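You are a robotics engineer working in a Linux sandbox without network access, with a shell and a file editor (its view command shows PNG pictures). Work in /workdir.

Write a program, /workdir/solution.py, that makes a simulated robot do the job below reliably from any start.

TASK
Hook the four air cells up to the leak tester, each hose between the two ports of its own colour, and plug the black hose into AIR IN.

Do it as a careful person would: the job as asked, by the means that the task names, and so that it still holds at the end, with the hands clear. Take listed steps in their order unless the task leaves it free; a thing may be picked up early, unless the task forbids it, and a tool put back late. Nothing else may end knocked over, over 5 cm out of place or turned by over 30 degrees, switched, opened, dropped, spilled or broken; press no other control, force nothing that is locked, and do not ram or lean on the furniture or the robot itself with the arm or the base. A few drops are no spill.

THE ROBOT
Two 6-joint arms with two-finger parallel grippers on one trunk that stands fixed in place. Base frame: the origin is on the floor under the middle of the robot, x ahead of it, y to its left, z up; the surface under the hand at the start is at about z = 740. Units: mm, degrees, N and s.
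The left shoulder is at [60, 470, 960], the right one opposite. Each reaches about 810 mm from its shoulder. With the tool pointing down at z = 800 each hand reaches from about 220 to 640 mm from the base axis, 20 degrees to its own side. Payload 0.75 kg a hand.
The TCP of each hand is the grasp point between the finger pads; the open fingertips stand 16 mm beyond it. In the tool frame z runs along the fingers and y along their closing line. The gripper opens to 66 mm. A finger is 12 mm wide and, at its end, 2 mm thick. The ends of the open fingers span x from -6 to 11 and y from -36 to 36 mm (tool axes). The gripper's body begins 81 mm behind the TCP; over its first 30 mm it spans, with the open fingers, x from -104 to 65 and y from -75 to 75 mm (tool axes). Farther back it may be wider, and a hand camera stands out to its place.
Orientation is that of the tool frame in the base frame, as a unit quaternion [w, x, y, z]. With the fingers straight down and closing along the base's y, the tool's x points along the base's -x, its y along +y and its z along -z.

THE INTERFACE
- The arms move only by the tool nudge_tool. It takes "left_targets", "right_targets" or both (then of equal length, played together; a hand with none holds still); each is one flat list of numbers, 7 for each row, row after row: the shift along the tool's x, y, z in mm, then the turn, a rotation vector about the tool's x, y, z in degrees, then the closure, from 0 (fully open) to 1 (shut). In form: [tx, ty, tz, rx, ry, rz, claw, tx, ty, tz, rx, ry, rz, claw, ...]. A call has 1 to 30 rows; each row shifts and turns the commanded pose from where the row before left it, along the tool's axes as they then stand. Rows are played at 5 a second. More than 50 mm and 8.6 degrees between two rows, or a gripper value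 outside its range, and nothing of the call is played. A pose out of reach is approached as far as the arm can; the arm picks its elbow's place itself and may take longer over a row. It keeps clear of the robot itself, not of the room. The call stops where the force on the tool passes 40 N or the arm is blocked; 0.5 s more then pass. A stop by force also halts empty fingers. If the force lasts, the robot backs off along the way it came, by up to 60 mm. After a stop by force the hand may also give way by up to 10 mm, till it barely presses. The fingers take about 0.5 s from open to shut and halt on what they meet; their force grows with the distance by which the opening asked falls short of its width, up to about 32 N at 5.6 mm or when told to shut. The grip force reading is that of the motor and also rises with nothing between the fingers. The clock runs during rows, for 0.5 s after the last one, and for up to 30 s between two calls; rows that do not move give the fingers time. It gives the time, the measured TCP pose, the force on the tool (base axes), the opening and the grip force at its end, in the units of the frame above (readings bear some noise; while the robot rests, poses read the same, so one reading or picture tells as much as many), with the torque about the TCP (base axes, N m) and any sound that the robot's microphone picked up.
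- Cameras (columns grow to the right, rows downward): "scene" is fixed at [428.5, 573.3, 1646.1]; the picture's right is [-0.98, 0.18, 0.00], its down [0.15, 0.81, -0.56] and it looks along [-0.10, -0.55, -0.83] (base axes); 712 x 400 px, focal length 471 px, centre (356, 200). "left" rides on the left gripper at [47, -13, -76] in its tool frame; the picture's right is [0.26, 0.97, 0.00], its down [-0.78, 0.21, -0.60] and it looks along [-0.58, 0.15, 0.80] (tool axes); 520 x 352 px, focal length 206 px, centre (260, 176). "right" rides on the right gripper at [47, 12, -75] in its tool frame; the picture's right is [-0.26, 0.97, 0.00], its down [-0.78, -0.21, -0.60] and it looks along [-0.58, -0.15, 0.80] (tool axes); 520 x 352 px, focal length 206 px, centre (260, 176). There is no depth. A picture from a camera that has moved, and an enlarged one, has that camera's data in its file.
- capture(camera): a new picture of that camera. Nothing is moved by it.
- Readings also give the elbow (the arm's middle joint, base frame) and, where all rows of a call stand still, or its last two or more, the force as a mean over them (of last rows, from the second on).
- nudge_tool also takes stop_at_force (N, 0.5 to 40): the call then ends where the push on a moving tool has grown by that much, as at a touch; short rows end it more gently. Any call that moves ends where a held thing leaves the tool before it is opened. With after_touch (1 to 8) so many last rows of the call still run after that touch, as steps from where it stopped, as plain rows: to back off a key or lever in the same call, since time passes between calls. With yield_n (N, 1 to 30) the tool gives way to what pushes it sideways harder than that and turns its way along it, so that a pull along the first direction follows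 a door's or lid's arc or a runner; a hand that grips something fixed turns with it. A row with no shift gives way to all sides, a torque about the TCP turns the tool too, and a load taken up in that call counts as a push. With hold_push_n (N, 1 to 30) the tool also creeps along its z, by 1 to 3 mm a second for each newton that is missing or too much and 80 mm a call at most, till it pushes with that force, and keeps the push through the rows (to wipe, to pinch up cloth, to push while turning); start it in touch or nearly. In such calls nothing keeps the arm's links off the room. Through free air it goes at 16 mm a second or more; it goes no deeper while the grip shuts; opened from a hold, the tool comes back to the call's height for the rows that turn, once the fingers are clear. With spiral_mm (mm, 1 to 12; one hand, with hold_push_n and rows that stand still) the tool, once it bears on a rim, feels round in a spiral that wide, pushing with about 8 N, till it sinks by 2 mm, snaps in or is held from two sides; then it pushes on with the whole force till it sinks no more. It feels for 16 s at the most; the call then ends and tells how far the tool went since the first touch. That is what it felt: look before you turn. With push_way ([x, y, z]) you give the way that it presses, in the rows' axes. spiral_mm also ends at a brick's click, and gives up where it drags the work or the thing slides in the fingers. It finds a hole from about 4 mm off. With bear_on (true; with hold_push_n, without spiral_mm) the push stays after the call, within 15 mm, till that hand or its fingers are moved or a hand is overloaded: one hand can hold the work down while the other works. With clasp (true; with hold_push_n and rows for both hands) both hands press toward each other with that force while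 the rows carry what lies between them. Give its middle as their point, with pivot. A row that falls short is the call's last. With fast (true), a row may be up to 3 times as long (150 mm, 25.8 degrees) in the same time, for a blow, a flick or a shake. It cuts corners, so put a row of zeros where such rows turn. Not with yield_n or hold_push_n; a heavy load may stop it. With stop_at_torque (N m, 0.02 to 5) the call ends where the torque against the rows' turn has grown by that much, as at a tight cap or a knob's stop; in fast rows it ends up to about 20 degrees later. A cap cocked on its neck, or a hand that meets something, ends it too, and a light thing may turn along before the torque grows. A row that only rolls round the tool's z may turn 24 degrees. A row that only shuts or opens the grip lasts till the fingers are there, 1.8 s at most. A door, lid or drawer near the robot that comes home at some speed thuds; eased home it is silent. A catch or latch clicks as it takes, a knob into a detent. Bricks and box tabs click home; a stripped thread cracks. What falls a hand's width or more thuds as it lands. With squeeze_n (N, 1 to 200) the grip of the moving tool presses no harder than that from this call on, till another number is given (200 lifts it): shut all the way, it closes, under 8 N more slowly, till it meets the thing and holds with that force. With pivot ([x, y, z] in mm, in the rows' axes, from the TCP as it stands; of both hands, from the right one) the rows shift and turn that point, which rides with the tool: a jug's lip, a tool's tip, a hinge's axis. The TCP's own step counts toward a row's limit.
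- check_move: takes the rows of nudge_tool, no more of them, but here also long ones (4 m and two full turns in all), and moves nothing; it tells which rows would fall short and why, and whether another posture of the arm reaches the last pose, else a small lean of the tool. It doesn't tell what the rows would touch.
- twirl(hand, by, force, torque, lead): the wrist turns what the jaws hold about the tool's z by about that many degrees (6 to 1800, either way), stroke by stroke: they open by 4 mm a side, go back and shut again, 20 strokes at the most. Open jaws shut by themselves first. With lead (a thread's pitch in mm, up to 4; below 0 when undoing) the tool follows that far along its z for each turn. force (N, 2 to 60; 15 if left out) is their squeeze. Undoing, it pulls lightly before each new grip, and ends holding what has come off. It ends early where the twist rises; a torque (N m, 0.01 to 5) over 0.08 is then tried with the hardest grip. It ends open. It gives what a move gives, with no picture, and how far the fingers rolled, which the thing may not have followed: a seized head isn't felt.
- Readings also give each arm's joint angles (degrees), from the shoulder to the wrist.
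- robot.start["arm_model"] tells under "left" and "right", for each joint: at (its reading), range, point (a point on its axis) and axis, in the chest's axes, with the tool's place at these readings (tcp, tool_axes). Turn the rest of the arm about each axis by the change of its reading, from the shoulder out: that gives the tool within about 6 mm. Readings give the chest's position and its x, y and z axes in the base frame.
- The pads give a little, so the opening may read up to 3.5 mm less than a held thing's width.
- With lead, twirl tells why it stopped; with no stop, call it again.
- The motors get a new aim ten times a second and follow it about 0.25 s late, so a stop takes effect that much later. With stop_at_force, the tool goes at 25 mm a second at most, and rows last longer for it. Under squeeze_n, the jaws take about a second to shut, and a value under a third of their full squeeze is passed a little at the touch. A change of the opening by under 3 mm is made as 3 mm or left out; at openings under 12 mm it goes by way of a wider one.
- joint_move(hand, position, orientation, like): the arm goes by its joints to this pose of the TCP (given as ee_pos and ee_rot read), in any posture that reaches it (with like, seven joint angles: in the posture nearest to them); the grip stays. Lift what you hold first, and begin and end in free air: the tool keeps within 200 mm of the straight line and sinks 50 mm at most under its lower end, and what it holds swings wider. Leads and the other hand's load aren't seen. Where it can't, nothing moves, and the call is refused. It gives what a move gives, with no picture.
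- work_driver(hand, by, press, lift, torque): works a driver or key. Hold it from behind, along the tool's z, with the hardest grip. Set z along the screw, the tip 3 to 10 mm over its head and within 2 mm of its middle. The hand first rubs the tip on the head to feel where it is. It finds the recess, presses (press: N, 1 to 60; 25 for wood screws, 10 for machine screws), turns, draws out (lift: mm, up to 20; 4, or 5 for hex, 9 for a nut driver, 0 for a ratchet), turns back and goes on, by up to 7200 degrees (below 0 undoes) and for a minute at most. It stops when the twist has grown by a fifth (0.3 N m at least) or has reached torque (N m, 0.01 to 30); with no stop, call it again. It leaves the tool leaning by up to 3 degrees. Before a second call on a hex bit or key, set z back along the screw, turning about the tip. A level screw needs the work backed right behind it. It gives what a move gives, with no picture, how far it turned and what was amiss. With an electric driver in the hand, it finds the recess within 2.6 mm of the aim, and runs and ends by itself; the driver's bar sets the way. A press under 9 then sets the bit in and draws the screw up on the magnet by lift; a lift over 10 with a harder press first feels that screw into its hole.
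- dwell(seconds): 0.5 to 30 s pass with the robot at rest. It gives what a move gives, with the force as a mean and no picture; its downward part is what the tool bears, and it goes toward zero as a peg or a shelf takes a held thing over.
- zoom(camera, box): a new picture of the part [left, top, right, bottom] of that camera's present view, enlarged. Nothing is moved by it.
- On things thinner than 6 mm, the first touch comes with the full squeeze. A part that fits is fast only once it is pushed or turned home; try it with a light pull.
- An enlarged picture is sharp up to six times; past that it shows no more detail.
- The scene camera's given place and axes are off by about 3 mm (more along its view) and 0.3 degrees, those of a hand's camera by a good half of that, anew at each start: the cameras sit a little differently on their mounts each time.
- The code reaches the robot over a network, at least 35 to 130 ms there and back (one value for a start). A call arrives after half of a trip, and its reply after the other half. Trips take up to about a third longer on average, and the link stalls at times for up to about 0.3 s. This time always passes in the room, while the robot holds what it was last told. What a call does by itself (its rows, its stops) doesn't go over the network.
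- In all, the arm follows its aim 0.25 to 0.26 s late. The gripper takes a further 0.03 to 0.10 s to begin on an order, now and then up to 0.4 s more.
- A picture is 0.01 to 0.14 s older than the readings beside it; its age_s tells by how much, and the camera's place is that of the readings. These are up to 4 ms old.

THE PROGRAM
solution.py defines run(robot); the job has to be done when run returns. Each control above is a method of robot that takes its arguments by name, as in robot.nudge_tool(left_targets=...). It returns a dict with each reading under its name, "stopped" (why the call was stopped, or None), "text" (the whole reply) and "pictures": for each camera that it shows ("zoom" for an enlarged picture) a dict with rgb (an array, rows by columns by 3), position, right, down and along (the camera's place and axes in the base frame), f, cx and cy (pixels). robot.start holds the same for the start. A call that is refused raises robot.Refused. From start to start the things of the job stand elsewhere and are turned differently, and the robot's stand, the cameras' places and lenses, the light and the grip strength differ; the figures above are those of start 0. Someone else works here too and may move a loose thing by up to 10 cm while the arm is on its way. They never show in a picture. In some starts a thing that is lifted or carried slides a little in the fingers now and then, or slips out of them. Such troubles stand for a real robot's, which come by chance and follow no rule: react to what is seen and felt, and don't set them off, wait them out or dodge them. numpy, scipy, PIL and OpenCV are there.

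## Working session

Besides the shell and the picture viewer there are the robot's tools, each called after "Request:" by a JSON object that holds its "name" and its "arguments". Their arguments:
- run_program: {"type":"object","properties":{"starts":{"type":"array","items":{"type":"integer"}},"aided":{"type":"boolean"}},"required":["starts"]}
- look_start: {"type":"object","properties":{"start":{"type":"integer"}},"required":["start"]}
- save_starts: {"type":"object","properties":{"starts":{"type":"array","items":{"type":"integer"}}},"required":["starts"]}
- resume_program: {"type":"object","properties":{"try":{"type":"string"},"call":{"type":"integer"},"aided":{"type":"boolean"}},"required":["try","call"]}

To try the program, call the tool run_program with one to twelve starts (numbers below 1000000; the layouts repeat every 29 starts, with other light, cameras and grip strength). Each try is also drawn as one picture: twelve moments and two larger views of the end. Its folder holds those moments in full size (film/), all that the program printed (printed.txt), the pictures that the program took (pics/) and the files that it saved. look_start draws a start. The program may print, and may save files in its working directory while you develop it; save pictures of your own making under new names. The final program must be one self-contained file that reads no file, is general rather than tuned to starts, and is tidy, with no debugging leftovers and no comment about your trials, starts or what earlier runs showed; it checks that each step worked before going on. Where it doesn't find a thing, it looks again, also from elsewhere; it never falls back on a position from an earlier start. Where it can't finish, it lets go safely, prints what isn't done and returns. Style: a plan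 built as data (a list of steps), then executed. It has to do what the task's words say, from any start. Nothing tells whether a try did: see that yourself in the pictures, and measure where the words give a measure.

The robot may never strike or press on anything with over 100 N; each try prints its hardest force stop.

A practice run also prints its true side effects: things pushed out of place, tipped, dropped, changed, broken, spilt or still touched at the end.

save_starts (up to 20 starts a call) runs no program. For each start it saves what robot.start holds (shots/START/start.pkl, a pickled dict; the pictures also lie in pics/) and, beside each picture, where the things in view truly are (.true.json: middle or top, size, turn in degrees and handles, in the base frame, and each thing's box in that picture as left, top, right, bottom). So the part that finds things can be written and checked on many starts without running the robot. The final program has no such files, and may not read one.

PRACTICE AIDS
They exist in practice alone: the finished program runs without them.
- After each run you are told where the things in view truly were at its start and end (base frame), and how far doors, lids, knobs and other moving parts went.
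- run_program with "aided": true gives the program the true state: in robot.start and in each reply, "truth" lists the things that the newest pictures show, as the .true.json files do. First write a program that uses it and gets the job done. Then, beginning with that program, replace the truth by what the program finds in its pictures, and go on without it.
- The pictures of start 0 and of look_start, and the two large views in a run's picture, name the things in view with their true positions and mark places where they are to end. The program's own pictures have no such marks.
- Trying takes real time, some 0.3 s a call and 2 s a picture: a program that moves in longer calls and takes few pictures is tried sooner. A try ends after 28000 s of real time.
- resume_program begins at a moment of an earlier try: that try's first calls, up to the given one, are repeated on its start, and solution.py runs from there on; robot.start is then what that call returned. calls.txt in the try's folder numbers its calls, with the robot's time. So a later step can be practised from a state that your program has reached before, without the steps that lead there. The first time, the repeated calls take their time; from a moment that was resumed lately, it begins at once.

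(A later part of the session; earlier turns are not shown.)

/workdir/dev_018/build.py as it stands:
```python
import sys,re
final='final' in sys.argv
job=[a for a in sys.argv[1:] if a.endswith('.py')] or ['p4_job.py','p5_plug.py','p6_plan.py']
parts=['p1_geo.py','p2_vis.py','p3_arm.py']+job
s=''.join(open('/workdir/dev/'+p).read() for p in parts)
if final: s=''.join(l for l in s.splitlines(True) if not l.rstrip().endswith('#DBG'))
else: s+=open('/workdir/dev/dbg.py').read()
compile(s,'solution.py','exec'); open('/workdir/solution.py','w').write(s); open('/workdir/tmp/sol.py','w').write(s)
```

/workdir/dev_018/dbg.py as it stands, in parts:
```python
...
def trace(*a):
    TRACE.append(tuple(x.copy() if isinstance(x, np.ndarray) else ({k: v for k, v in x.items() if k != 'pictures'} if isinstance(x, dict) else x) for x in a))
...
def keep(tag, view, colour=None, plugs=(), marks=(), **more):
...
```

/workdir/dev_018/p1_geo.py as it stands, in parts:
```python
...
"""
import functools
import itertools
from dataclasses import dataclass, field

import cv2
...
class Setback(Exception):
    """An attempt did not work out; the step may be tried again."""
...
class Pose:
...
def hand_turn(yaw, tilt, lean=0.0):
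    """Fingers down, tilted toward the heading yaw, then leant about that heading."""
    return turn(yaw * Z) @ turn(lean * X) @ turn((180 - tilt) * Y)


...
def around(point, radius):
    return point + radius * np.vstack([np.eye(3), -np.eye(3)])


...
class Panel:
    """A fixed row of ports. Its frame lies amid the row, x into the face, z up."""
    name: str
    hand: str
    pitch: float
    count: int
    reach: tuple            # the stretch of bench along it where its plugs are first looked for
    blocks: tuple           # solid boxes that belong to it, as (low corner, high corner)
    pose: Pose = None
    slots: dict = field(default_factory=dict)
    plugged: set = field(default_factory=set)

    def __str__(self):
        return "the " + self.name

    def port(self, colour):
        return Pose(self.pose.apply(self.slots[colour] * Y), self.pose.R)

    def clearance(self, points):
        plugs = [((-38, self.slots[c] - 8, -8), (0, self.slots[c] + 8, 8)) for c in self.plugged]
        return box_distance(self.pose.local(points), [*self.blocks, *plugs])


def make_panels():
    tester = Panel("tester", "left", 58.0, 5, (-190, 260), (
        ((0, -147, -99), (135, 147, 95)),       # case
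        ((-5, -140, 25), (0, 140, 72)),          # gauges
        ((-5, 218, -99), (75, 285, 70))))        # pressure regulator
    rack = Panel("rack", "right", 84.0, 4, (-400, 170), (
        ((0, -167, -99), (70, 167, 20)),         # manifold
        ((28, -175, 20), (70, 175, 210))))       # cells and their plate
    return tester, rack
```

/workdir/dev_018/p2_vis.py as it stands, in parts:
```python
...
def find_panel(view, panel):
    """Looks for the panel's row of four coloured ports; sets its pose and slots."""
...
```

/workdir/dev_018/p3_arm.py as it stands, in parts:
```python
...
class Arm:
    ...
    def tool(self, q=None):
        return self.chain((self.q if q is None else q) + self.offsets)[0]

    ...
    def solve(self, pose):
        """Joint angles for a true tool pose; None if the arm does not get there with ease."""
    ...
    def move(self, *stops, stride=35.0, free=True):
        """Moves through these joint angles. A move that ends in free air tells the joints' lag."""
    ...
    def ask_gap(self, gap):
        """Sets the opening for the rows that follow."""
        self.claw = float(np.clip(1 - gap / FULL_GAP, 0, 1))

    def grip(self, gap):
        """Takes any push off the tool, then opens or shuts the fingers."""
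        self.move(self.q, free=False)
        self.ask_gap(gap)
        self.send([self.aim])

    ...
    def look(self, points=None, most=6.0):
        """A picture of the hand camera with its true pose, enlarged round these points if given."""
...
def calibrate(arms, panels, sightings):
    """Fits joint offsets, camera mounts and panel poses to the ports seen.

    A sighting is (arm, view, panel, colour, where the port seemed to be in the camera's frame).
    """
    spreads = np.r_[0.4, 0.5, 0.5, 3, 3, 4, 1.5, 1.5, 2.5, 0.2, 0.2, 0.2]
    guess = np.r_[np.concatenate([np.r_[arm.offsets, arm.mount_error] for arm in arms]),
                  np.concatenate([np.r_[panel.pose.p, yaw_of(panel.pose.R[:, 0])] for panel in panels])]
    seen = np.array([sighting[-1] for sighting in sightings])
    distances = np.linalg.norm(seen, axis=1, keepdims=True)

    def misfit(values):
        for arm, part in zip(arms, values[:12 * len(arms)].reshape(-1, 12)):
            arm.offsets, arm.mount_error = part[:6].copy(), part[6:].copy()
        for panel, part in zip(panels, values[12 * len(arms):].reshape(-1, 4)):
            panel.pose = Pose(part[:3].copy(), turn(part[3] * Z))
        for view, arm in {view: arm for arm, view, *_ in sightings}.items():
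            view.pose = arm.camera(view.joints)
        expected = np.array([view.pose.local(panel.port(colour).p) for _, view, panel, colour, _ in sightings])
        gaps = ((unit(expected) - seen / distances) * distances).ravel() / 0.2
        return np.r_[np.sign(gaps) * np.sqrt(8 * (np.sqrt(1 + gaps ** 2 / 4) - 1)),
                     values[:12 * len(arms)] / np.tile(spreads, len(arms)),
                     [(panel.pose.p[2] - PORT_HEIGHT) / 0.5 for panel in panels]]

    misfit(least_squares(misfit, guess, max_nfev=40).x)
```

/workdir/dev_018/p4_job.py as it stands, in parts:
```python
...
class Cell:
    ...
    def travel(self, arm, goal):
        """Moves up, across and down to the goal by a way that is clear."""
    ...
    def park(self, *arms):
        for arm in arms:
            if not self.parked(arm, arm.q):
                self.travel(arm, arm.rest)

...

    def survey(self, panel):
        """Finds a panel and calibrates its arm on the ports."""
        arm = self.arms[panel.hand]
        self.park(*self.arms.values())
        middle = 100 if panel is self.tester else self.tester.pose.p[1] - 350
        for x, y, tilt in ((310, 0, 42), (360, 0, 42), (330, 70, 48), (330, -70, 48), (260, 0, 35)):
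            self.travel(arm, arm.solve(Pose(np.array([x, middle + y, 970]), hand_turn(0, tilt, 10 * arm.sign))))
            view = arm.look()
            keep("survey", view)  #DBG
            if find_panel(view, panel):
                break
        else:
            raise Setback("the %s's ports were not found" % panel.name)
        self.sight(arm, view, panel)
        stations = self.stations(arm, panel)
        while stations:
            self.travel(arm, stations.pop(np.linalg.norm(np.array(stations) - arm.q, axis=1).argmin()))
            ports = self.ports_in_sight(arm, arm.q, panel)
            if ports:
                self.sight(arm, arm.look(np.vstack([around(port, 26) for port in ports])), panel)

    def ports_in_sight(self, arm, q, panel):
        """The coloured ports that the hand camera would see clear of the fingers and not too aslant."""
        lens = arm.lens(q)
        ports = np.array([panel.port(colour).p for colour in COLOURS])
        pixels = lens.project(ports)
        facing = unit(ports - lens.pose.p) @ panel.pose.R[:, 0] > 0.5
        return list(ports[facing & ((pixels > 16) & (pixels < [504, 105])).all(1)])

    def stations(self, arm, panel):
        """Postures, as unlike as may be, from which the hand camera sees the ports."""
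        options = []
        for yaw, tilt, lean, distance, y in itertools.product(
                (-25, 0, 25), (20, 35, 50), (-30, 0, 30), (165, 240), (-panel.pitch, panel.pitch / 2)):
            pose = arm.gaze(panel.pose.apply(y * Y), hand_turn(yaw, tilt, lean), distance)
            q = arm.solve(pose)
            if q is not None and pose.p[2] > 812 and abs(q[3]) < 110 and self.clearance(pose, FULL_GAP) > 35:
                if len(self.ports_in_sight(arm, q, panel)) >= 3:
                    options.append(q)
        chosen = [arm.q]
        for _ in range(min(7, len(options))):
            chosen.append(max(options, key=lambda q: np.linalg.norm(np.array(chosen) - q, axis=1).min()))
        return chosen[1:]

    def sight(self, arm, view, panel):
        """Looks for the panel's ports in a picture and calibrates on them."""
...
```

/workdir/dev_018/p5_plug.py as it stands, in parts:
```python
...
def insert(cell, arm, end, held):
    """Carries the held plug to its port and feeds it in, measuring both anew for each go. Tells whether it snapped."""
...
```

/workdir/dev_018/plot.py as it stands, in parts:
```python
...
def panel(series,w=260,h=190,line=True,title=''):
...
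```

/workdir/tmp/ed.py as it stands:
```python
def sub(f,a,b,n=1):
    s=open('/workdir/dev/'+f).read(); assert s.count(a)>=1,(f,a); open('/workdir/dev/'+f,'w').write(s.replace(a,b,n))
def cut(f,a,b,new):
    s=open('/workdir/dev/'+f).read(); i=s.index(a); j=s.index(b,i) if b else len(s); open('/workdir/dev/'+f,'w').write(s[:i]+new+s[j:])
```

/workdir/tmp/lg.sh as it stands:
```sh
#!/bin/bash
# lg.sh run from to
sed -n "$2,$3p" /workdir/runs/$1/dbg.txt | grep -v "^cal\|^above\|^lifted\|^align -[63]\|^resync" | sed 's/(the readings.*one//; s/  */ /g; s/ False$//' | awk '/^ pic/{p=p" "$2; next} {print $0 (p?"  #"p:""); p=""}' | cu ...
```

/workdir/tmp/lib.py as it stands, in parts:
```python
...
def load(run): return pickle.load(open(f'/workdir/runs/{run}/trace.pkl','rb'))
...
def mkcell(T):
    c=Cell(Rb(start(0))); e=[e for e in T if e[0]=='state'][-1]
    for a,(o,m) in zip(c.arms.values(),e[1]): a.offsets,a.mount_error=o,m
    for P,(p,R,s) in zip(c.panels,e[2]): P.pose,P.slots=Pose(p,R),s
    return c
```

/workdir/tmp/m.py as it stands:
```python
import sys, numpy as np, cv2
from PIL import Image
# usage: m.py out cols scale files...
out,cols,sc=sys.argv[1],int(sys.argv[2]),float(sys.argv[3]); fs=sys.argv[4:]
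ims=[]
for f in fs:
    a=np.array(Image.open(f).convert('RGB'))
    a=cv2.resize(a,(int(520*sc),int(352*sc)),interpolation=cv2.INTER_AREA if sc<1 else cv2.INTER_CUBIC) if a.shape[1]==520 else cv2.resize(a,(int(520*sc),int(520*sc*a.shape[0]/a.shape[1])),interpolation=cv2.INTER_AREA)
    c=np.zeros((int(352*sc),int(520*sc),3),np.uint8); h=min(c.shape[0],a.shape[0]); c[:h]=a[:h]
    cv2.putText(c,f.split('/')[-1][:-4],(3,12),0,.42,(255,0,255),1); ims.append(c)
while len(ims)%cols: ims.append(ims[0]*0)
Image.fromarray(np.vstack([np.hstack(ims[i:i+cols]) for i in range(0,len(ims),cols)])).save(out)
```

View /workdir/tmp/a.png

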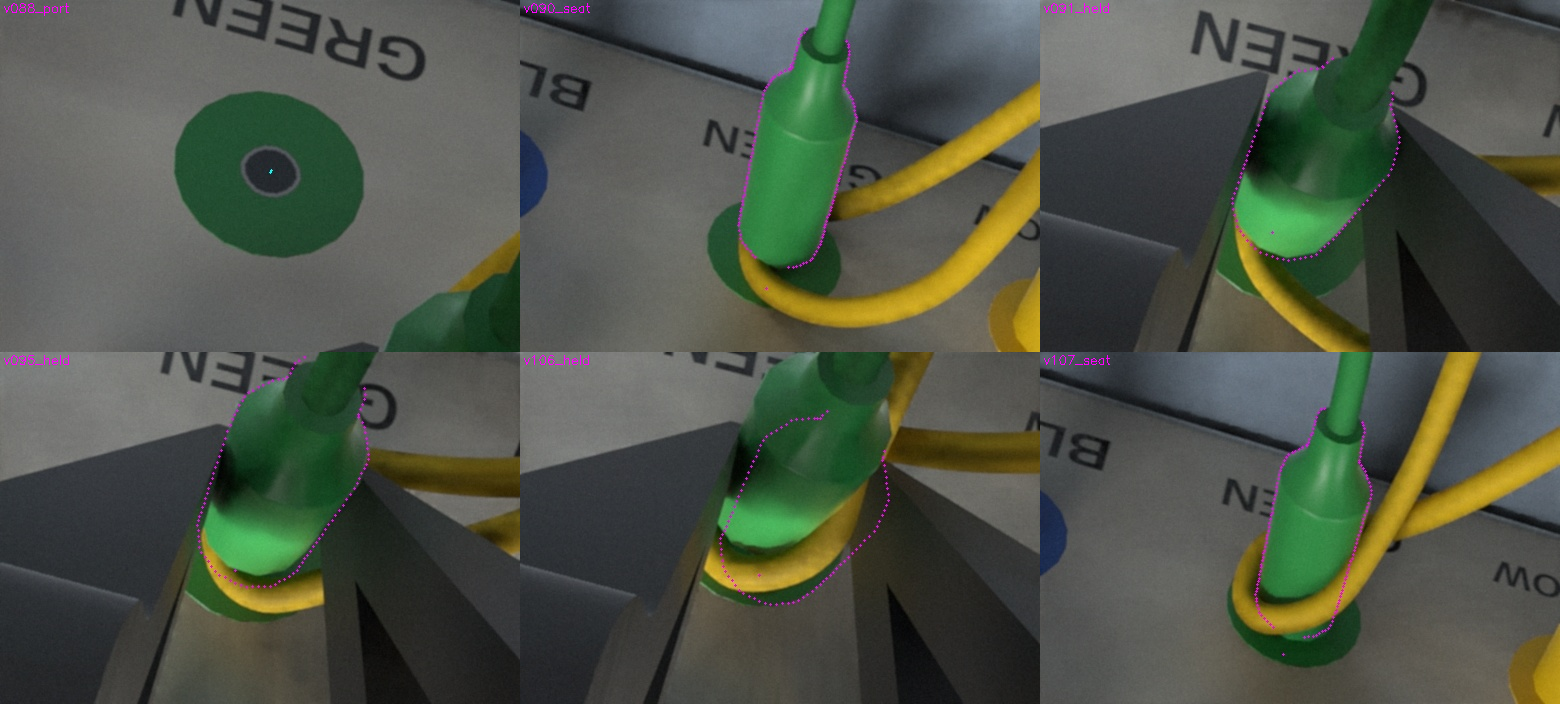

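```bash
cd /workdir; tmp/lg.sh 018_start10 207 227; echo; tmp/lg.sh 018_start3 88 101; echo; tmp/lg.sh 018_start11 128 150; echo;  tmp/lg.sh 018_start11 210 221; echo; tmp/lg.sh 018_start13 112 128; echo; tmp/lg.sh 018_start7 640 660; echo; tmp/lg.sh 018_start2 105 145
```

```text
align -10 [-10.14 0.24 -0.68] [0. 0.] [-7. 13.3 3.7]
push 0.00 [ 0.1 -0.58 0.09] [-7.3 13.7 4.6]
push 0.00 [ 0.61 -0.49 0.18] [-11.4 14.9 6.7]
push 3.50 [ 0.71 -0.55 0.09] [-19.4 19.4 6.6]
push 7.00 [ 4.72 0.58 -1.1 ] [-3.4 -9.5 2.8]
push 7.00 [ 6.2 0.56 -1.04] [-18.2 14.3 3.7]
push 10.50 [ 6.41 0.54 -1.34] [-12.8 -6.5 6.7]
push 14.00 [ 6.51 0.69 -1.48] [-18.5 -2.9 1.2]
push 17.50 [ 8.68 0.62 -0.6 ] [-27.3 11.1 6.9]
push 17.50 [ 8.9 0.62 -0.59] [-29.1 10.9 9.6]
STOP stopped in row 1 (left hand): the force on the tool passed its limit at 40 N [] [428.85 36. 794.91]
push 21.00 [ 8.92 0.2 -0.8 ] [-4.7 9.2 -0.3]
push 24.50 [ 9.6 0.3 -0.8] [-21.2 -15.2 -1.2]
push 28.00 [ 9.66 0.38 -0.7 ] [-37.8 8.3 7.8]
STOP stopped in row 1 (left hand): the force on the tool passed its limit at 40 N [] [433.34 36.42 795.69]
push 35.00 [13.69 0.33 0.3 ] [-4.1 9.4 -0.8] True

push 0.00 [3.74 0.16 0.4 ] [-17.8 16.3 7.8]
push 0.00 [ 5.03 -0.11 0.31] [-16.4 16.2 9.3]
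push 3.50 [6.3 0.22 0.4 ] [-17.1 11. 7.1]
push 7.00 [6.98 0.12 0.29] [-16.4 4.6 5.5]
push 10.50 [7.94 0.25 0.34] [-20.9 9.9 6.4]
push 14.00 [8.24 0.25 0.34] [-20.7 4.4 6. ]
push 17.50 [9.13 0.14 0.14] [-33. 13.7 6.3]
push 24.50 [10.41 0.42 0.24] [-28.4 2.4 3.9]
push 28.00 [10.87 0.33 0.04] [-34.5 5.9 1.8]
STOP stopped in row 1 (left hand): the force on the tool passed its limit at 40 N [] [547.49 55.65 794.89]
push 35.00 [12.87 0.47 0.39] [-2.4 4. -0.2] True
seat green 0.67 [-0.26 0.04 0.05] [ 1.22 -0.13 -1.04]  # 35

push 0.00 [ 3.74 -0.28 -0.9 ] [ -9.3 -14.2 5.9]
push 0.00 [ 7.13 -0.18 -1.54] [ -7.5 -10.2 6.3]
push 0.00 [ 9.77 -1.11 -2.14] [ -9.4 -13.4 6.4]
push 0.00 [10.37 0.12 -2.49] [-11.7 -17.5 7.2]
push 3.50 [10.54 1.11 -2.77] [-2.8 8.7 -8.9]
push 7.00 [10.42 -0.96 -2.07] [ 3.7 20.4 -10.7]
push 10.50 [10.35 -1.22 -2.08] [-21.1 -12.8 4.9]
push 14.00 [10.43 -1.44 -2.22] [-19.5 -7.3 3.9]
push 17.50 [10.58 -1.44 -2.14] [-27.7 -8. 2.7]
push 21.00 [10.59 -1.44 -2.27] [-35.1 -17.4 7.5]
STOP stopped in row 1 (right hand): the force on the tool passed its limit at 40 N [] [472.42 29.83 792.57]
push 28.00 [10.19 -0.84 -2.9 ] [-2.9 -4.5 -0.5]
push 31.50 [10.7 -1.57 -3.52] [-16.6 26.6 -11.7]
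push 35.00 [10.93 -1.95 -2.88] [-39.3 -4.7 -2.2]
STOP stopped in row 1 (right hand): the arm was blocked; the commanded pose is now the measured one [] [472.71 28.73 792.57]
lay [383.5 136.12 747.09] 60.00
SETBACK the right arm was held up
===== connect the green hose's plug for the tester 5 t 209.00
seat green 0.00 [-174.99 -0.06 0.06] [ 0.69 0.29 -1.51]  # 44

push 0.00 [ 3.43 0.31 -0.77] [-13.4 13. 8. ]
push 3.50 [ 3.55 0.43 -1.35] [-18.4 13.3 8.9]
push 7.00 [ 5.37 0.74 -1.5 ] [-4.8 -5.6 6.4]
push 7.00 [ 5.63 0.52 -1.65] [-19.5 15.2 6.6]
push 10.50 [ 7.09 0.64 -0.77] [-13.3 -3. 3.5]
push 14.00 [ 7.32 0.71 -1.07] [-29.8 14.2 9.7]
push 17.50 [ 7.85 0.73 -1.26] [-32.6 12.6 9.5]
STOP stopped in row 1 (left hand): the force on the tool passed its limit at 40 N [] [468.94 93.05 795.21]
push 24.50 [10.72 0.21 -0.02] [ 4.5 -5.3 -3.4]
push 24.50 [13.39 1.3 -0.06] [-32.2 9.5 5. ] True

push 7.00 [ 5.81 0.03 -0.48] [-10.7 2.6 3.6]
push 7.00 [ 5.92 0.02 -0.51] [-16.6 14. 3.7]
push 10.50 [ 6.73 -0.07 -0.75] [-19.2 11.3 5.6]
push 14.00 [ 7.24 -0.05 -0.67] [-24.1 14.7 5.5]
push 17.50 [ 8.04 -0.03 -0.59] [-23.5 3.4 5. ]
push 21.00 [ 8.27 -0.08 -0.48] [-29.1 8.1 4.4]
push 24.50 [ 8.35 -0.28 -0.51] [-34.7 10.1 4.5]
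push 31.50 [ 8.48 -0.26 -0.41] [-34.6 1.1 2.6]
STOP stopped in row 1 (left hand): the force on the tool passed its limit at 40 N [] [443.6 -5.93 794.66]
push 35.00 [ 8.28 0.25 -0.35] [-1.8 2.4 -0.8]
STOP stopped in row 2 (left hand): the force on the tool passed its limit at 40 N [] [444.73 -6.02 794.68]
push 38.50 [ 9.56 0.53 -0.42] [-1.2 0.2 0.3]
seat blue 0.72 [-4.37 -0.43 -0.11] [ 1.72 -0.06 -1.62]  # 38

push 0.00 [-0.72 0.23 -0.4 ] [-11.2 16.4 4.4]
push 3.50 [2.01 0.27 0.74] [-12.5 13.5 4.4]
push 3.50 [ 3.64 -0.14 0.83] [-15.8 14.7 6.5]
push 3.50 [ 4.96 -0.05 0.75] [-16.3 15. 5.4]
push 7.00 [ 6.86 -0.07 0.55] [-16.5 10.5 6.5]
push 7.00 [ 7.17 -0.12 0.62] [-21.1 17.7 5. ]
push 10.50 [ 7.17 -0.13 0.82] [-22.1 14.9 4. ]
push 14.00 [ 7.58 -0.11 0.86] [-17. 1.6 2.9]
push 17.50 [ 8.5 -0.19 0.88] [-31.5 17.5 3.6]
push 24.50 [11.04 -0.43 0.73] [-30.7 8.1 3.6]
push 24.50 [12.74 -0.7 0.93] [-36. 15.1 4.1] True
STOP stopped in row 2 (left hand): the force on the tool passed its limit at 40 N [] [499.29 -1.02 795.97]
lay [407.97 164.27 748.96] 60.00
STOP stopped in row 3 (left hand): the force on the tool passed its limit at 40 N [] [491.73 -3.05 808.29]
SETBACK the left arm was held up
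===== connect the red hose's plug for the tester 6 t 789.00
seek [(307.2, 184.6, 748.0, 91, -1)]  # 81

align -10 [-2.27 -1.14 0.73] [0.25 0.75] [ 17.7 22.3 -15.4]
align -2.50 [-2.01 -0.85 0.62] [0.25 0.75] [-7.2 -9.9 -0.9]
push 0.00 [-1.76 -0.81 0.61] [-16.4 -19.9 7.6]
push 3.50 [-1.56 -0.37 0.38] [-19.7 -16.7 8.5]
push 7.00 [-1.44 -0.43 0.03] [-23.6 -20.6 9. ]
push 10.50 [-1.24 -0.27 0.13] [-22.8 -10.8 0.9]
STOP stopped in row 1 (right hand): the force on the tool passed its limit at 40 N [] [436.83 -2.67 793.21]
lay [348.7 -40.46 747.05] 90.00
STOP stopped in row 3 (right hand): the force on the tool passed its limit at 40 N [] [432.51 -3.01 796.82]
SETBACK the right arm was held up
STOP stopped in row 3 (right hand): the force on the tool passed its limit at 40 N [] [434.43 -0.94 790.29]
===== connect the green hose's plug for the tester 5 t 171.30
seat green 0.79 [-7.14 -0.1 -0.01] [ 0.64 0.02 -0.69]  # 39
held 0.52 5 [-2.83 0.58 14.91] was [-1.53 0. 13.84] yaw -1.02 tilt 36.24 gap 14.60  # 40
push 0.00 [ 7.01 -1.16 -0.23] [-10.2 12.4 5.2]
push 3.50 [ 7.03 -1.2 -0.39] [-13.6 11.2 3.3]
push 7.00 [ 7.16 -0.99 -0.37] [-15.6 11.6 2.2]
push 10.50 [ 7.16 -0.95 -0.48] [ -2.1 -15.7 -7.1]
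push 14.00 [ 7.42 -1.02 -0.57] [ -5.4 -16.8 -8.7]
push 17.50 [ 8.46 -0.94 -0.19] [-13.3 -8.9 -9.2]
push 21.00 [ 8.75 -0.96 0.19] [-16.9 -8.7 -9.3]
push 24.50 [ 9.36 -0.78 0.39] [-14.3 -18.4 -6.9]
push 28.00 [ 9.49 -0.79 0.66] [-25.7 -5.1 -3.6]
push 31.50 [ 9.61 -0.76 0.65] [-27.2 -8.3 -4.6]
push 35.00 [ 9.61 -0.86 0.65] [-27.8 -11.8 -10.6]
STOP stopped in row 1 (left hand): the arm was blocked; the commanded pose is now the measured one [] [446.23 2.27 795.89]
push 38.50 [ 9.41 -0.07 1.59] [-1.7 1.7 -0.4]
seat green 0.67 [-3.44 -0.23 0.3 ] [ 0.2 0.32 -0.84]  # 41
held 0.54 5 [-0.09 0.79 12.79] was [-1.53 0. 13.84] yaw 0.21 tilt 41.92 gap 14.40  # 42
```

```bash
cd /workdir && cat > tmp/t40.py <<'EOF'
import sys,glob,pickle,numpy as np
np.set_printoptions(suppress=True,precision=1,linewidth=200)
rows=[]
for d in sorted(glob.glob('/workdir/runs/%s_*'%sys.argv[1])):
    T=pickle.load(open(d+'/trace.pkl','rb'))
    S=[e for e in T if e[0]=='send']
    for i,e in enumerate(S):
        if 'snap' in e[5]['text']:
            side=e[1]
            F=[np.linalg.norm(s[5][side+'_force']) for s in S[i-14:i+1] if s[1]==side]
            stops=sum(bool(s[5]['stopped']) for s in S[i-8:i+2])
            rows.append((e[4][2],side,d[-7:],np.array(e[5][side+'_ee_pos'])[:2],e[4],max(F),stops))
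rows.sort(key=lambda r:r[0])
for r in rows[:45]: print(r[1][0],r[2],r[3],r[4],'%.0f'%r[5],r[6])
for lo in range(20,130,10):
    R=[r for r in rows if lo<=r[0]<lo+10]
    if R: print(lo,len(R),'maxread %.0f'%np.mean([r[5] for r in R]),'stops',sum(r[6]>0 for r in R))
EOF
python3 tmp/t40.py 018
```

```text
l _start7 [499.5 -52. ] [ 55.8  59.1  55.7 -40.5  32.6  93.2] 37 0
l _start3 [545.3  -1.5] [ 45.8  56.   58.3 -11.8  28.8  63. ] 39 0
l start15 [539.   -6.9] [ 49.5  55.4  63.4 -41.8  24.3  91. ] 33 0
l _start7 [497.9   4.2] [ 54.4  53.1  66.  -44.3  37.7  89.5] 39 1
l start11 [474.7 -29.5] [ 58.   53.   66.6 -50.1  34.7  91.6] 39 0
l start16 [482.6 -16.6] [ 56.7  52.9  66.9 -48.3  35.3  93.8] 32 0
l _start4 [454.2 -47.8] [ 60.1  53.6  67.6 -52.5  32.  108.1] 34 0
l _start2 [450.9 -48.3] [ 60.7  53.4  68.2 -54.7  32.3 114. ] 33 0
l start14 [538.   33.6] [ 49.   51.7  69.3 -47.6  30.2  83.9] 33 0
l start15 [540.6  48.3] [ 47.9  50.9  70.9 -46.8  30.5  86.9] 31 0
l start14 [539.5  90.3] [ 45.5  48.3  70.9 -35.7  40.4  63.3] 36 0
l _start3 [544.4  54.6] [ 47.   50.6  71.6 -46.   29.5  88.8] 36 1
l start10 [437.  -19.6] [ 60.   49.1  72.2 -42.8  36.9  87. ] 29 0
r start14 [535.2 -74.7] [ 48.2  49.3  72.9 -48.3  37.3  86.2] 35 0
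l start15 [539.7 104.2] [ 44.7  47.5  73.6 -37.7  39.6  69.5] 32 0
l start16 [486.6  39.3] [ 54.9  48.9  73.7 -49.9  41.6  87.9] 39 0
l _start4 [453.4   9.5] [ 56.9  47.7  74.2 -39.7  38.   87.8] 34 0
l _start7 [498.1  60.7] [ 53.   48.9  74.2 -49.5  43.   86.4] 33 0
l start13 [446.4  -0.7] [ 58.8  48.4  74.7 -46.1  37.3  95. ] 30 0
l start11 [477.6  24.5] [ 57.4  49.5  74.7 -58.4  41.3  92.9] 37 0
l _start5 [454.2  16. ] [ 57.6  48.5  75.7 -46.4  38.3 102. ] 22 0
l start24 [444.4  -3.3] [ 59.7  48.5  75.9 -51.5  36.5 104.5] 39 1
l _start2 [454.1   8.3] [ 59.4  48.8  76.4 -56.7  38.6 108.3] 30 0
l _start3 [542.1 110.7] [ 45.2  46.9  78.3 -50.   35.6  84.5] 30 0
r start15 [ 547.2 -120.6] [ 45.   45.7  81.  -58.4  35.1  86.9] 35 0
l start10 [439.5  33.7] [ 60.3  45.7  81.3 -56.6  43.1  93.1] 39 2
l start13 [446.6  55. ] [ 57.7  44.5  81.6 -49.   44.3  90.5] 39 0
r _start3 [ 546.2 -130.1] [ 44.1  45.5  82.1 -56.6  34.6  90.2] 33 0
l start14 [537.6 144.1] [ 45.5  45.1  82.6 -57.9  41.5  76.6] 38 0
l _start4 [450.7  64.8] [ 57.3  44.5  82.8 -51.5  44.6  92.8] 33 0
l _start2 [450.4  64. ] [ 57.7  44.7  83.  -53.6  44.9  98.5] 31 0
l start15 [540. 160.] [ 44.1  44.9  83.4 -56.9  42.1  80.1] 34 0
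l start24 [446.3  56.1] [ 57.7  43.8  83.4 -51.6  42.5  96.2] 37 1
l _start5 [443.   71.1] [ 54.8  42.2  83.8 -38.3  42.2  84.7] 31 0
l _start3 [539.4 166.6] [ 43.3  44.4  83.9 -54.3  41.7  80.2] 38 0
r start14 [ 537.6 -155.7] [ 44.5  44.4  84.  -56.9  41.3  86.5] 34 0
l start16 [484.9  97.3] [ 50.1  41.4  87.6 -50.3  34.5  86.5] 36 0
l _start7 [497.4 118.9] [ 48.8  41.5  89.3 -57.3  35.7  93. ] 28 0
l start11 [477.1  83.3] [ 52.5  41.4  89.9 -61.7  33.   94.3] 36 1
l start16 [487.8 153.1] [ 47.5  40.1  90.  -48.4  42.8  77.3] 35 0
r start15 [ 552.  -201.7] [ 40.3  41.8  90.2 -65.7  38.4  83.9] 32 0
l start10 [445.7 150.4] [ 50.7  36.8  92.8 -40.9  47.5  68.8] 31 0
l start14 [539.9 201.9] [ 40.2  40.2  93.2 -63.6  35.8  80.3] 29 0
l start15 [545.9 217.5] [ 38.3  39.9  93.4 -62.5  35.9  82.2] 31 0
r start11 [ 484.7 -119.3] [ 49.3  39.2  94.  -61.7  32.1  96.8] 30 0
50 2 maxread 38 stops 0
60 7 maxread 35 stops 1
70 15 maxread 33 stops 2
80 16 maxread 35 stops 3
90 20 maxread 32 stops 0
100 19 maxread 31 stops 0
110 13 maxread 29 stops 0
120 10 maxread 30 stops 0
```

```bash
cd /workdir && cat > tmp/e1.py <<'EOF'
import sys; sys.path.insert(0,'/workdir/tmp')
from ed import *
sub('p1_geo.py','import functools\nimport itertools\n','import functools\nimport itertools\nfrom contextlib import suppress\n')
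sub('p1_geo.py',"""    reach: tuple            # the stretch""","""    side: float             # the y from which its hand begins to look for it
    reach: tuple            # the stretch""")
sub('p1_geo.py','58.0, 5, (-190','58.0, 5, 100.0, (-190')
sub('p1_geo.py','84.0, 4, (-400','84.0, 4, -250.0, (-400')
sub('p3_arm.py','spreads = np.r_[0.4, 0.5','spreads = np.r_[1.0, 0.5')
sub('p3_arm.py','''        self.move(self.q, free=False)
        self.ask_gap(gap)''','''        with suppress(Setback):     # a stop takes the push off as well
            self.move(self.q, free=False)
        self.ask_gap(gap)''')
cut('p4_job.py','    def survey(self, panel):','    def ports_in_sight','''    def survey(self, panel):
        """Finds a panel and calibrates its arm on the ports; a look at the other panel ties the two arms together."""
        arm = self.arms[panel.hand]
        self.park(*self.arms.values())
        for x, y, tilt in ((310, 0, 42), (360, 0, 42), (330, 70, 48), (330, -70, 48), (260, 0, 35)):
            self.travel(arm, arm.solve(Pose(np.array([x, panel.side + y, 970]), hand_turn(0, tilt, 10 * arm.sign))))
            view = arm.look()
            keep("survey", view)  #DBG
            if find_panel(view, panel):
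                break
        else:
            raise Setback("the %s's ports were not found" % panel.name)
        self.sight(arm, view, panel)
        self.tour(arm, panel, 7, 26)
        for other in self.panels:
            if other is not panel and other.pose:
                self.tour(arm, other, 3, 45)

    def tour(self, arm, panel, count, margin):
        """Calibrates on a panel's ports from so many stations, with this margin round them in the pictures."""
        stations = self.stations(arm, panel, count)
        while stations:
            self.travel(arm, stations.pop(np.linalg.norm(np.array(stations) - arm.q, axis=1).argmin()))
            ports = self.ports_in_sight(arm, arm.q, panel)
            if ports:
                self.sight(arm, arm.look(np.vstack([around(port, margin) for port in ports])), panel)

''')
sub('p4_job.py','def stations(self, arm, panel):','def stations(self, arm, panel, count):')
sub('p4_job.py','range(min(7, len(options)))','range(min(count, len(options)))')
EOF
python3 tmp/e1.py && python3 dev/build.py && cat > tmp/t41.py <<'EOF'
import sys; sys.path.insert(0,'/workdir/tmp')
from lib import *
T=load('018_start7'); c=mkcell(T)
for x in (455,462,512,562,575):
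  for y in (40,56,100,150,170):
    c.tester.pose=Pose(np.array([x,y,785.]),np.eye(3)); c.rack.pose=Pose(np.array([x,y-352,785.]),np.eye(3))
    a=c.arms['right']; l=c.arms['left']
    S=c.stations(a,c.tester,99); L=c.stations(l,c.rack,99)
    print(x,y,len(S),len(L),[np.round(a.tool(q).p).astype(int).tolist() for q in S[:3]],[len(c.ports_in_sight(a,q,c.tester)) for q in S[:3]])
EOF
python3 tmp/t41.py
```

```text
455 40 13 1 [[381, -97, 909], [353, 23, 908], [332, -13, 895]] [3, 3, 4]
455 56 12 1 [[381, -81, 909], [353, 39, 908], [332, 3, 895]] [3, 3, 4]
455 100 9 2 [[381, -37, 909], [359, 73, 916], [346, 36, 908]] [3, 4, 4]
455 150 6 3 [[381, 13, 909], [332, 97, 895], [391, 55, 932]] [3, 4, 3]
455 170 7 3 [[384, 92, 889], [346, 106, 908], [391, 75, 932]] [3, 4, 3]
462 40 13 1 [[388, -97, 909], [360, 23, 908], [339, -13, 895]] [3, 3, 4]
462 56 11 1 [[388, -81, 909], [360, 39, 908], [339, 3, 895]] [3, 3, 4]
462 100 9 2 [[388, -37, 909], [366, 73, 916], [339, 47, 895]] [3, 4, 4]
462 150 6 3 [[388, 13, 909], [339, 97, 895], [398, 55, 932]] [3, 4, 3]
462 170 7 3 [[391, 92, 889], [339, 117, 895], [365, 60, 908]] [3, 4, 4]
512 40 10 1 [[415, -70, 908], [410, 23, 908], [438, -24, 932]] [4, 3, 4]
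512 56 10 1 [[415, -54, 908], [403, 79, 908], [448, -39, 932]] [4, 4, 3]
512 100 8 1 [[415, -10, 908], [448, 92, 932], [448, 5, 932]] [4, 4, 3]
512 150 6 1 [[403, 86, 908], [438, 13, 909], [448, 55, 932]] [4, 3, 3]
512 170 4 2 [[415, 147, 908], [438, 33, 909], [448, 75, 932]] [4, 3, 3]
562 40 10 0 [[465, -70, 908], [453, 63, 908], [498, -55, 932]] [4, 4, 3]
562 56 9 1 [[465, -54, 908], [466, 29, 916], [498, -39, 932]] [4, 4, 3]
562 100 6 1 [[465, -10, 908], [498, 5, 932], [453, 36, 908]] [4, 3, 4]
562 150 4 1 [[465, 127, 908], [488, 13, 909], [498, 55, 932]] [4, 3, 3]
562 170 2 1 [[465, 60, 908], [488, 33, 909]] [4, 3]
575 40 10 0 [[478, -70, 908], [466, 63, 908], [511, -55, 932]] [4, 4, 3]
575 56 9 1 [[478, -54, 908], [479, 29, 916], [511, -39, 932]] [4, 4, 3]
575 100 6 1 [[478, -10, 908], [511, 5, 932], [466, 36, 908]] [4, 3, 4]
575 150 2 1 [[478, 40, 908], [501, 13, 909]] [4, 3]
575 170 3 1 [[504, 92, 889], [478, 60, 908], [501, 33, 909]] [3, 4, 3]
```

```bash
cd /workdir && tmp/lg.sh 018_start7 862 925; tmp/lg.sh 018_start2 143 160;  tmp/lg.sh 018_start2 196 222; tmp/lg.sh 018_start13 128 145; grep -il refus runs/018_*/calls.txt runs/018_*/dbg.txt
```

```text
push 3.50 [ 7.14 -0.16 0.24] [-20.8 23. 6.8]
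push 7.00 [ 8.36 -0.13 0.42] [-20. 15.9 8.7]
push 10.50 [ 9.24 -0.46 0.35] [-22.3 10.5 7.4]
push 14.00 [ 9.86 -0.11 0.57] [-24.5 10.8 5. ]
push 17.50 [10.99 -0.32 0.66] [-30. 13.9 4.8]
push 21.00 [12.53 -0.31 0.32] [-32.8 17.6 4. ] True
seat blue 0.79 [-0.83 -0.29 -0.01] [ 1.51 -0.3 -1.95]  # 118
===== connect the green hose's plug for the tester 4 t 1085.10
seat green 0.66 [-1.3 -0.19 0.02] [ 1.57 0.1 -1.36]  # 119
held 0.62 5 [-1.35 0.01 15.94] was [-1.53 0. 13.84] yaw -0.90 tilt 38.78 gap 14.60  # 120
push 0.00 [13.43 -0.19 -0.19] [-17.6 22.4 7.3]
push 3.50 [13.41 -0.48 -0.39] [-16.3 13.4 7.3]
push 7.00 [13.62 -0.63 -0.54] [-4.4 -9.4 6. ]
push 10.50 [13.63 -0.79 -0.67] [-15.3 -0.1 -0.8]
push 14.00 [13.81 -0.88 -0.72] [-17.2 -0.3 -4.3]
push 17.50 [14.22 -1.05 -0.41] [-18. -3.8 -0.6]
push 21.00 [14.45 -0.86 -0.32] [-19.1 -10.7 3.5]
push 24.50 [14.46 -1. -0.14] [-31.7 7.5 1.4]
push 28.00 [14.35 -1.1 -0.1 ] [-29.3 -1.3 -0.3]
push 31.50 [14.35 -1.2 -0.1 ] [-24.8 -12.6 -0.4]
push 35.00 [14.35 -1.36 -0.03] [-26.6 -14.5 -2.9]
STOP stopped in row 1 (left hand): the arm was blocked; the commanded pose is now the measured one [] [498.79 -0.73 797.15]
push 38.50 [14.16 -0.45 0.04] [-3.7 8.4 -2.9]
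seat green 0.69 [-0.33 -0.02 -0.09] [ 1.27 0.22 -1.55]  # 121
held 0.58 5 [-1.79 -0.1 13.33] was [-1.53 0. 13.84] yaw -1.03 tilt 38.43 gap 14.60  # 122
push 0.00 [13.95 -0.44 0.46] [-20.1 23.1 8.7]
push 3.50 [14.04 -0.62 0.17] [-20. 18.4 7.9]
push 7.00 [14.04 -0.76 0.06] [-15.3 1.9 8.3]
push 10.50 [14.14 -1.2 -0. ] [-25.9 14. 4.1]
push 14.00 [14.14 -1.3 -0. ] [-20.1 2. -1.4]
push 17.50 [14.14 -1.25 -0.06] [-16. -8.3 -2.5]
push 21.00 [14.04 -1.34 -0.08] [-10.4 -22.3 -7.2]
push 24.50 [14.14 -1.49 -0.01] [-13.8 -21.2 -4.4]
push 28.00 [14.04 -1.5 0.03] [-27.7 -5.3 -6.2]
push 31.50 [14.05 -1.39 0.24] [-21.6 -17.2 -7.8]
push 35.00 [14.04 -1.59 0.17] [-26.8 -14.6 -9.5]
STOP stopped in row 1 (left hand): the arm was blocked; the commanded pose is now the measured one [] [499.83 -1.11 794.98]
push 38.50 [13.85 -0.48 0.12] [-9.9 15.2 -0.3]
seat green 0.65 [-0.21 0.12 0.03] [ 1.18 -0.1 -1.45]  # 123
===== secure the green hose's plug for the rack 4 t 1135.10
seat green 0.60 [-0.87 0.11 0.12] [-0.62 0.34 -0.24]  # 124
===== secure the red hose's plug for the rack 4 t 1144.30
seat red 0.61 [-0.27 0.22 -0.13] [-0.24 -0.04 0.12]  # 125
===== secure the blue hose's plug for the rack 4 t 1147.70
seat blue 0.67 [-1.51 -0.06 -0.02] [-0.48 0.14 0.07]  # 126
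===== secure the yellow hose's plug for the rack 4 t 1150.20
seat yellow 0.68 [-1.51 -0.28 0.3 ] [ 0.2 -0.12 0.48]  # 127
===== secure the red hose's plug for the tester 4 t 1153.50
seat red 0.70 [-0.84 -0.3 0.6 ] [ 1.23 0.17 -1.09]  # 128
===== secure the green hose's plug for the tester 4 t 1162.70
seat green 0.67 [-3.44 -0.23 0.3 ] [ 0.2 0.32 -0.84]
held 0.54 5 [-0.09 0.79 12.79] was [-1.53 0. 13.84] yaw 0.21 tilt 41.92 gap 14.40  # 42
push 0.00 [ 9.39 -0.2 0.2 ] [-10.1 13.2 7.6]
push 3.50 [ 9.48 -0.39 -0.19] [-15.8 9.8 6.7]
push 7.00 [ 9.44 -0.2 -0.43] [-5.6 -7.4 -0.4]
push 10.50 [ 9.54 -0.2 -0.39] [-15.6 2.3 0.7]
push 14.00 [ 9.65 -0.25 -0.49] [-21.1 4.9 -0.8]
push 17.50 [12.09 -0.62 -0.53] [-18.7 -1.3 -10.7]
push 17.50 [13.69 -0.32 0.36] [-27.3 11.6 3.3] True
seat green 0.65 [-0.04 0.27 0.19] [ 0.19 0.01 -0.63]  # 43
===== connect the blue hose's plug for the tester 6 t 214.40
seek [(312.7, 171.1, 748.0, 92, -3)]  # 44
seek [(318.1, 169.2, 745.9, 92, 3)]  # 45
GRASP left 40 0 0.00 direct ease 18.81
seek [(463.8, -137.2, 746.9, -76, 2)]
DRAG [363.95 -5.82 743. ] left 0 0 0 [-70.29 48.23 0. ]  # 52
down 2 [-0.33 -1.39 -1.17] [-4.1 5.5 6.4]  # 53
down 4.50 [-0.14 -1.52 -1.15] [-8.7 13.2 6.6]
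shut [-0.15 -1.94 -1.13] 2.90
seek [(439.0, -30.8, 748.0, -52, 0)]  # 54
seek [(447.9, -32.0, 747.5, -50, 2)]  # 55
DRAG [406.22 3.99 743. ] left -15 0 0 [-85.21 48.07 0. ]  # 56
down 2 [5.09 0.09 4.44] [-6.8 13.1 11.4]  # 57
shut [8.7 1.41 5.86] 3.40
STOP stopped in row 4 (left hand): the force on the tool passed its limit at 40 N [] [408.13 22.66 798.53]
SETBACK the left arm was held up
===== connect the yellow hose's plug for the tester 5 t 334.40
seek []  # 58
held 0.53 5 [-2.26 -0.27 16. ] was [-1.53 0. 13.84] yaw 0.79 tilt 37.08 gap 14.50  # 39
push 0.00 [10.65 0.1 -1.27] [-7.9 9.3 -3.2]
push 3.50 [10.78 0.37 -1.21] [-9.9 7.3 0.9]
push 7.00 [10.81 -0.02 -1.06] [ 1.6 -20.5 -8.2]
push 10.50 [10.94 0.27 -0.67] [-20. 13.2 2.3]
push 14.00 [11.06 0.23 -0.75] [-26.1 15.5 2.2]
push 17.50 [12.68 0.33 0.06] [-21.3 4.5 -2.2]
push 17.50 [13.19 0.23 0.19] [-26.6 12.4 2.3] True
seat blue 0.66 [-0.95 0.26 0.01] [ 2. 0.12 -1.6 ]  # 40
===== connect the green hose's plug for the tester 6 t 175.30
seek [(265.3, 174.6, 748.0, 88, 3)]  # 41
seek [(270.2, 174.8, 746.0, 88, 2)]  # 42
GRASP left 40 0 0.00 direct ease 13.96
```

```bash
cd /workdir && tmp/lg.sh 018_start2 186 240; python3 tmp/m.py tmp/a.png 3 1 runs/018_start2/v05{0,2,4,6,7,8}_*.jpg
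```

```text
push 14.00 [ 9.32 -0.79 -0.98] [-26.7 18.9 7. ]
push 17.50 [ 9.55 -0.88 -1.16] [ -9.4 -20.2 -4.9]
push 21.00 [10.93 -0.91 -0.71] [-27.5 12.9 2.9]
push 24.50 [12. -0.69 -1.07] [-13. -20.6 -10.3] True
seat blue 0.64 [-1.54 -0.31 0.15] [ 0.15 -0.09 -0.46]  # 49
===== connect the yellow hose's plug for the tester 6 t 260.40
seek [(454.2, -135.5, 748.0, -77, -5)]  # 50
seek [(463.8, -137.2, 746.9, -76, 2)]  # 51
DRAG [363.95 -5.82 743. ] left 0 0 0 [-70.29 48.23 0. ]  # 52
down 2 [-0.33 -1.39 -1.17] [-4.1 5.5 6.4]  # 53
down 4.50 [-0.14 -1.52 -1.15] [-8.7 13.2 6.6]
shut [-0.15 -1.94 -1.13] 2.90
seek [(439.0, -30.8, 748.0, -52, 0)]  # 54
seek [(447.9, -32.0, 747.5, -50, 2)]  # 55
DRAG [406.22 3.99 743. ] left -15 0 0 [-85.21 48.07 0. ]  # 56
down 2 [5.09 0.09 4.44] [-6.8 13.1 11.4]  # 57
shut [8.7 1.41 5.86] 3.40
STOP stopped in row 4 (left hand): the force on the tool passed its limit at 40 N [] [408.13 22.66 798.53]
SETBACK the left arm was held up
===== connect the yellow hose's plug for the tester 5 t 334.40
seek []  # 58
seek [(456.1, -20.2, 746.5, -47, -3)]  # 59
seek [(459.2, -25.1, 749.6, -39, 0)]  # 60
DRAG [381.36 37.13 743. ] left 0 0 0 [-82.81 48.09 0. ]  # 61
down 2 [-0.12 -1.82 -0.61] [-11.4 14. 4.3]  # 62
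shut [ 0.39 -2.63 -0.6 ] 3.50
seek [(406.3, 104.1, 748.0, -1, 0)]  # 63
seek [(412.2, 103.6, 748.1, 0, -1)]  # 64
GRASP left 40 0 0.00 direct ease 18.81
seek [(413.8, 103.8, 746.9, 0, 1)]  # 65
```

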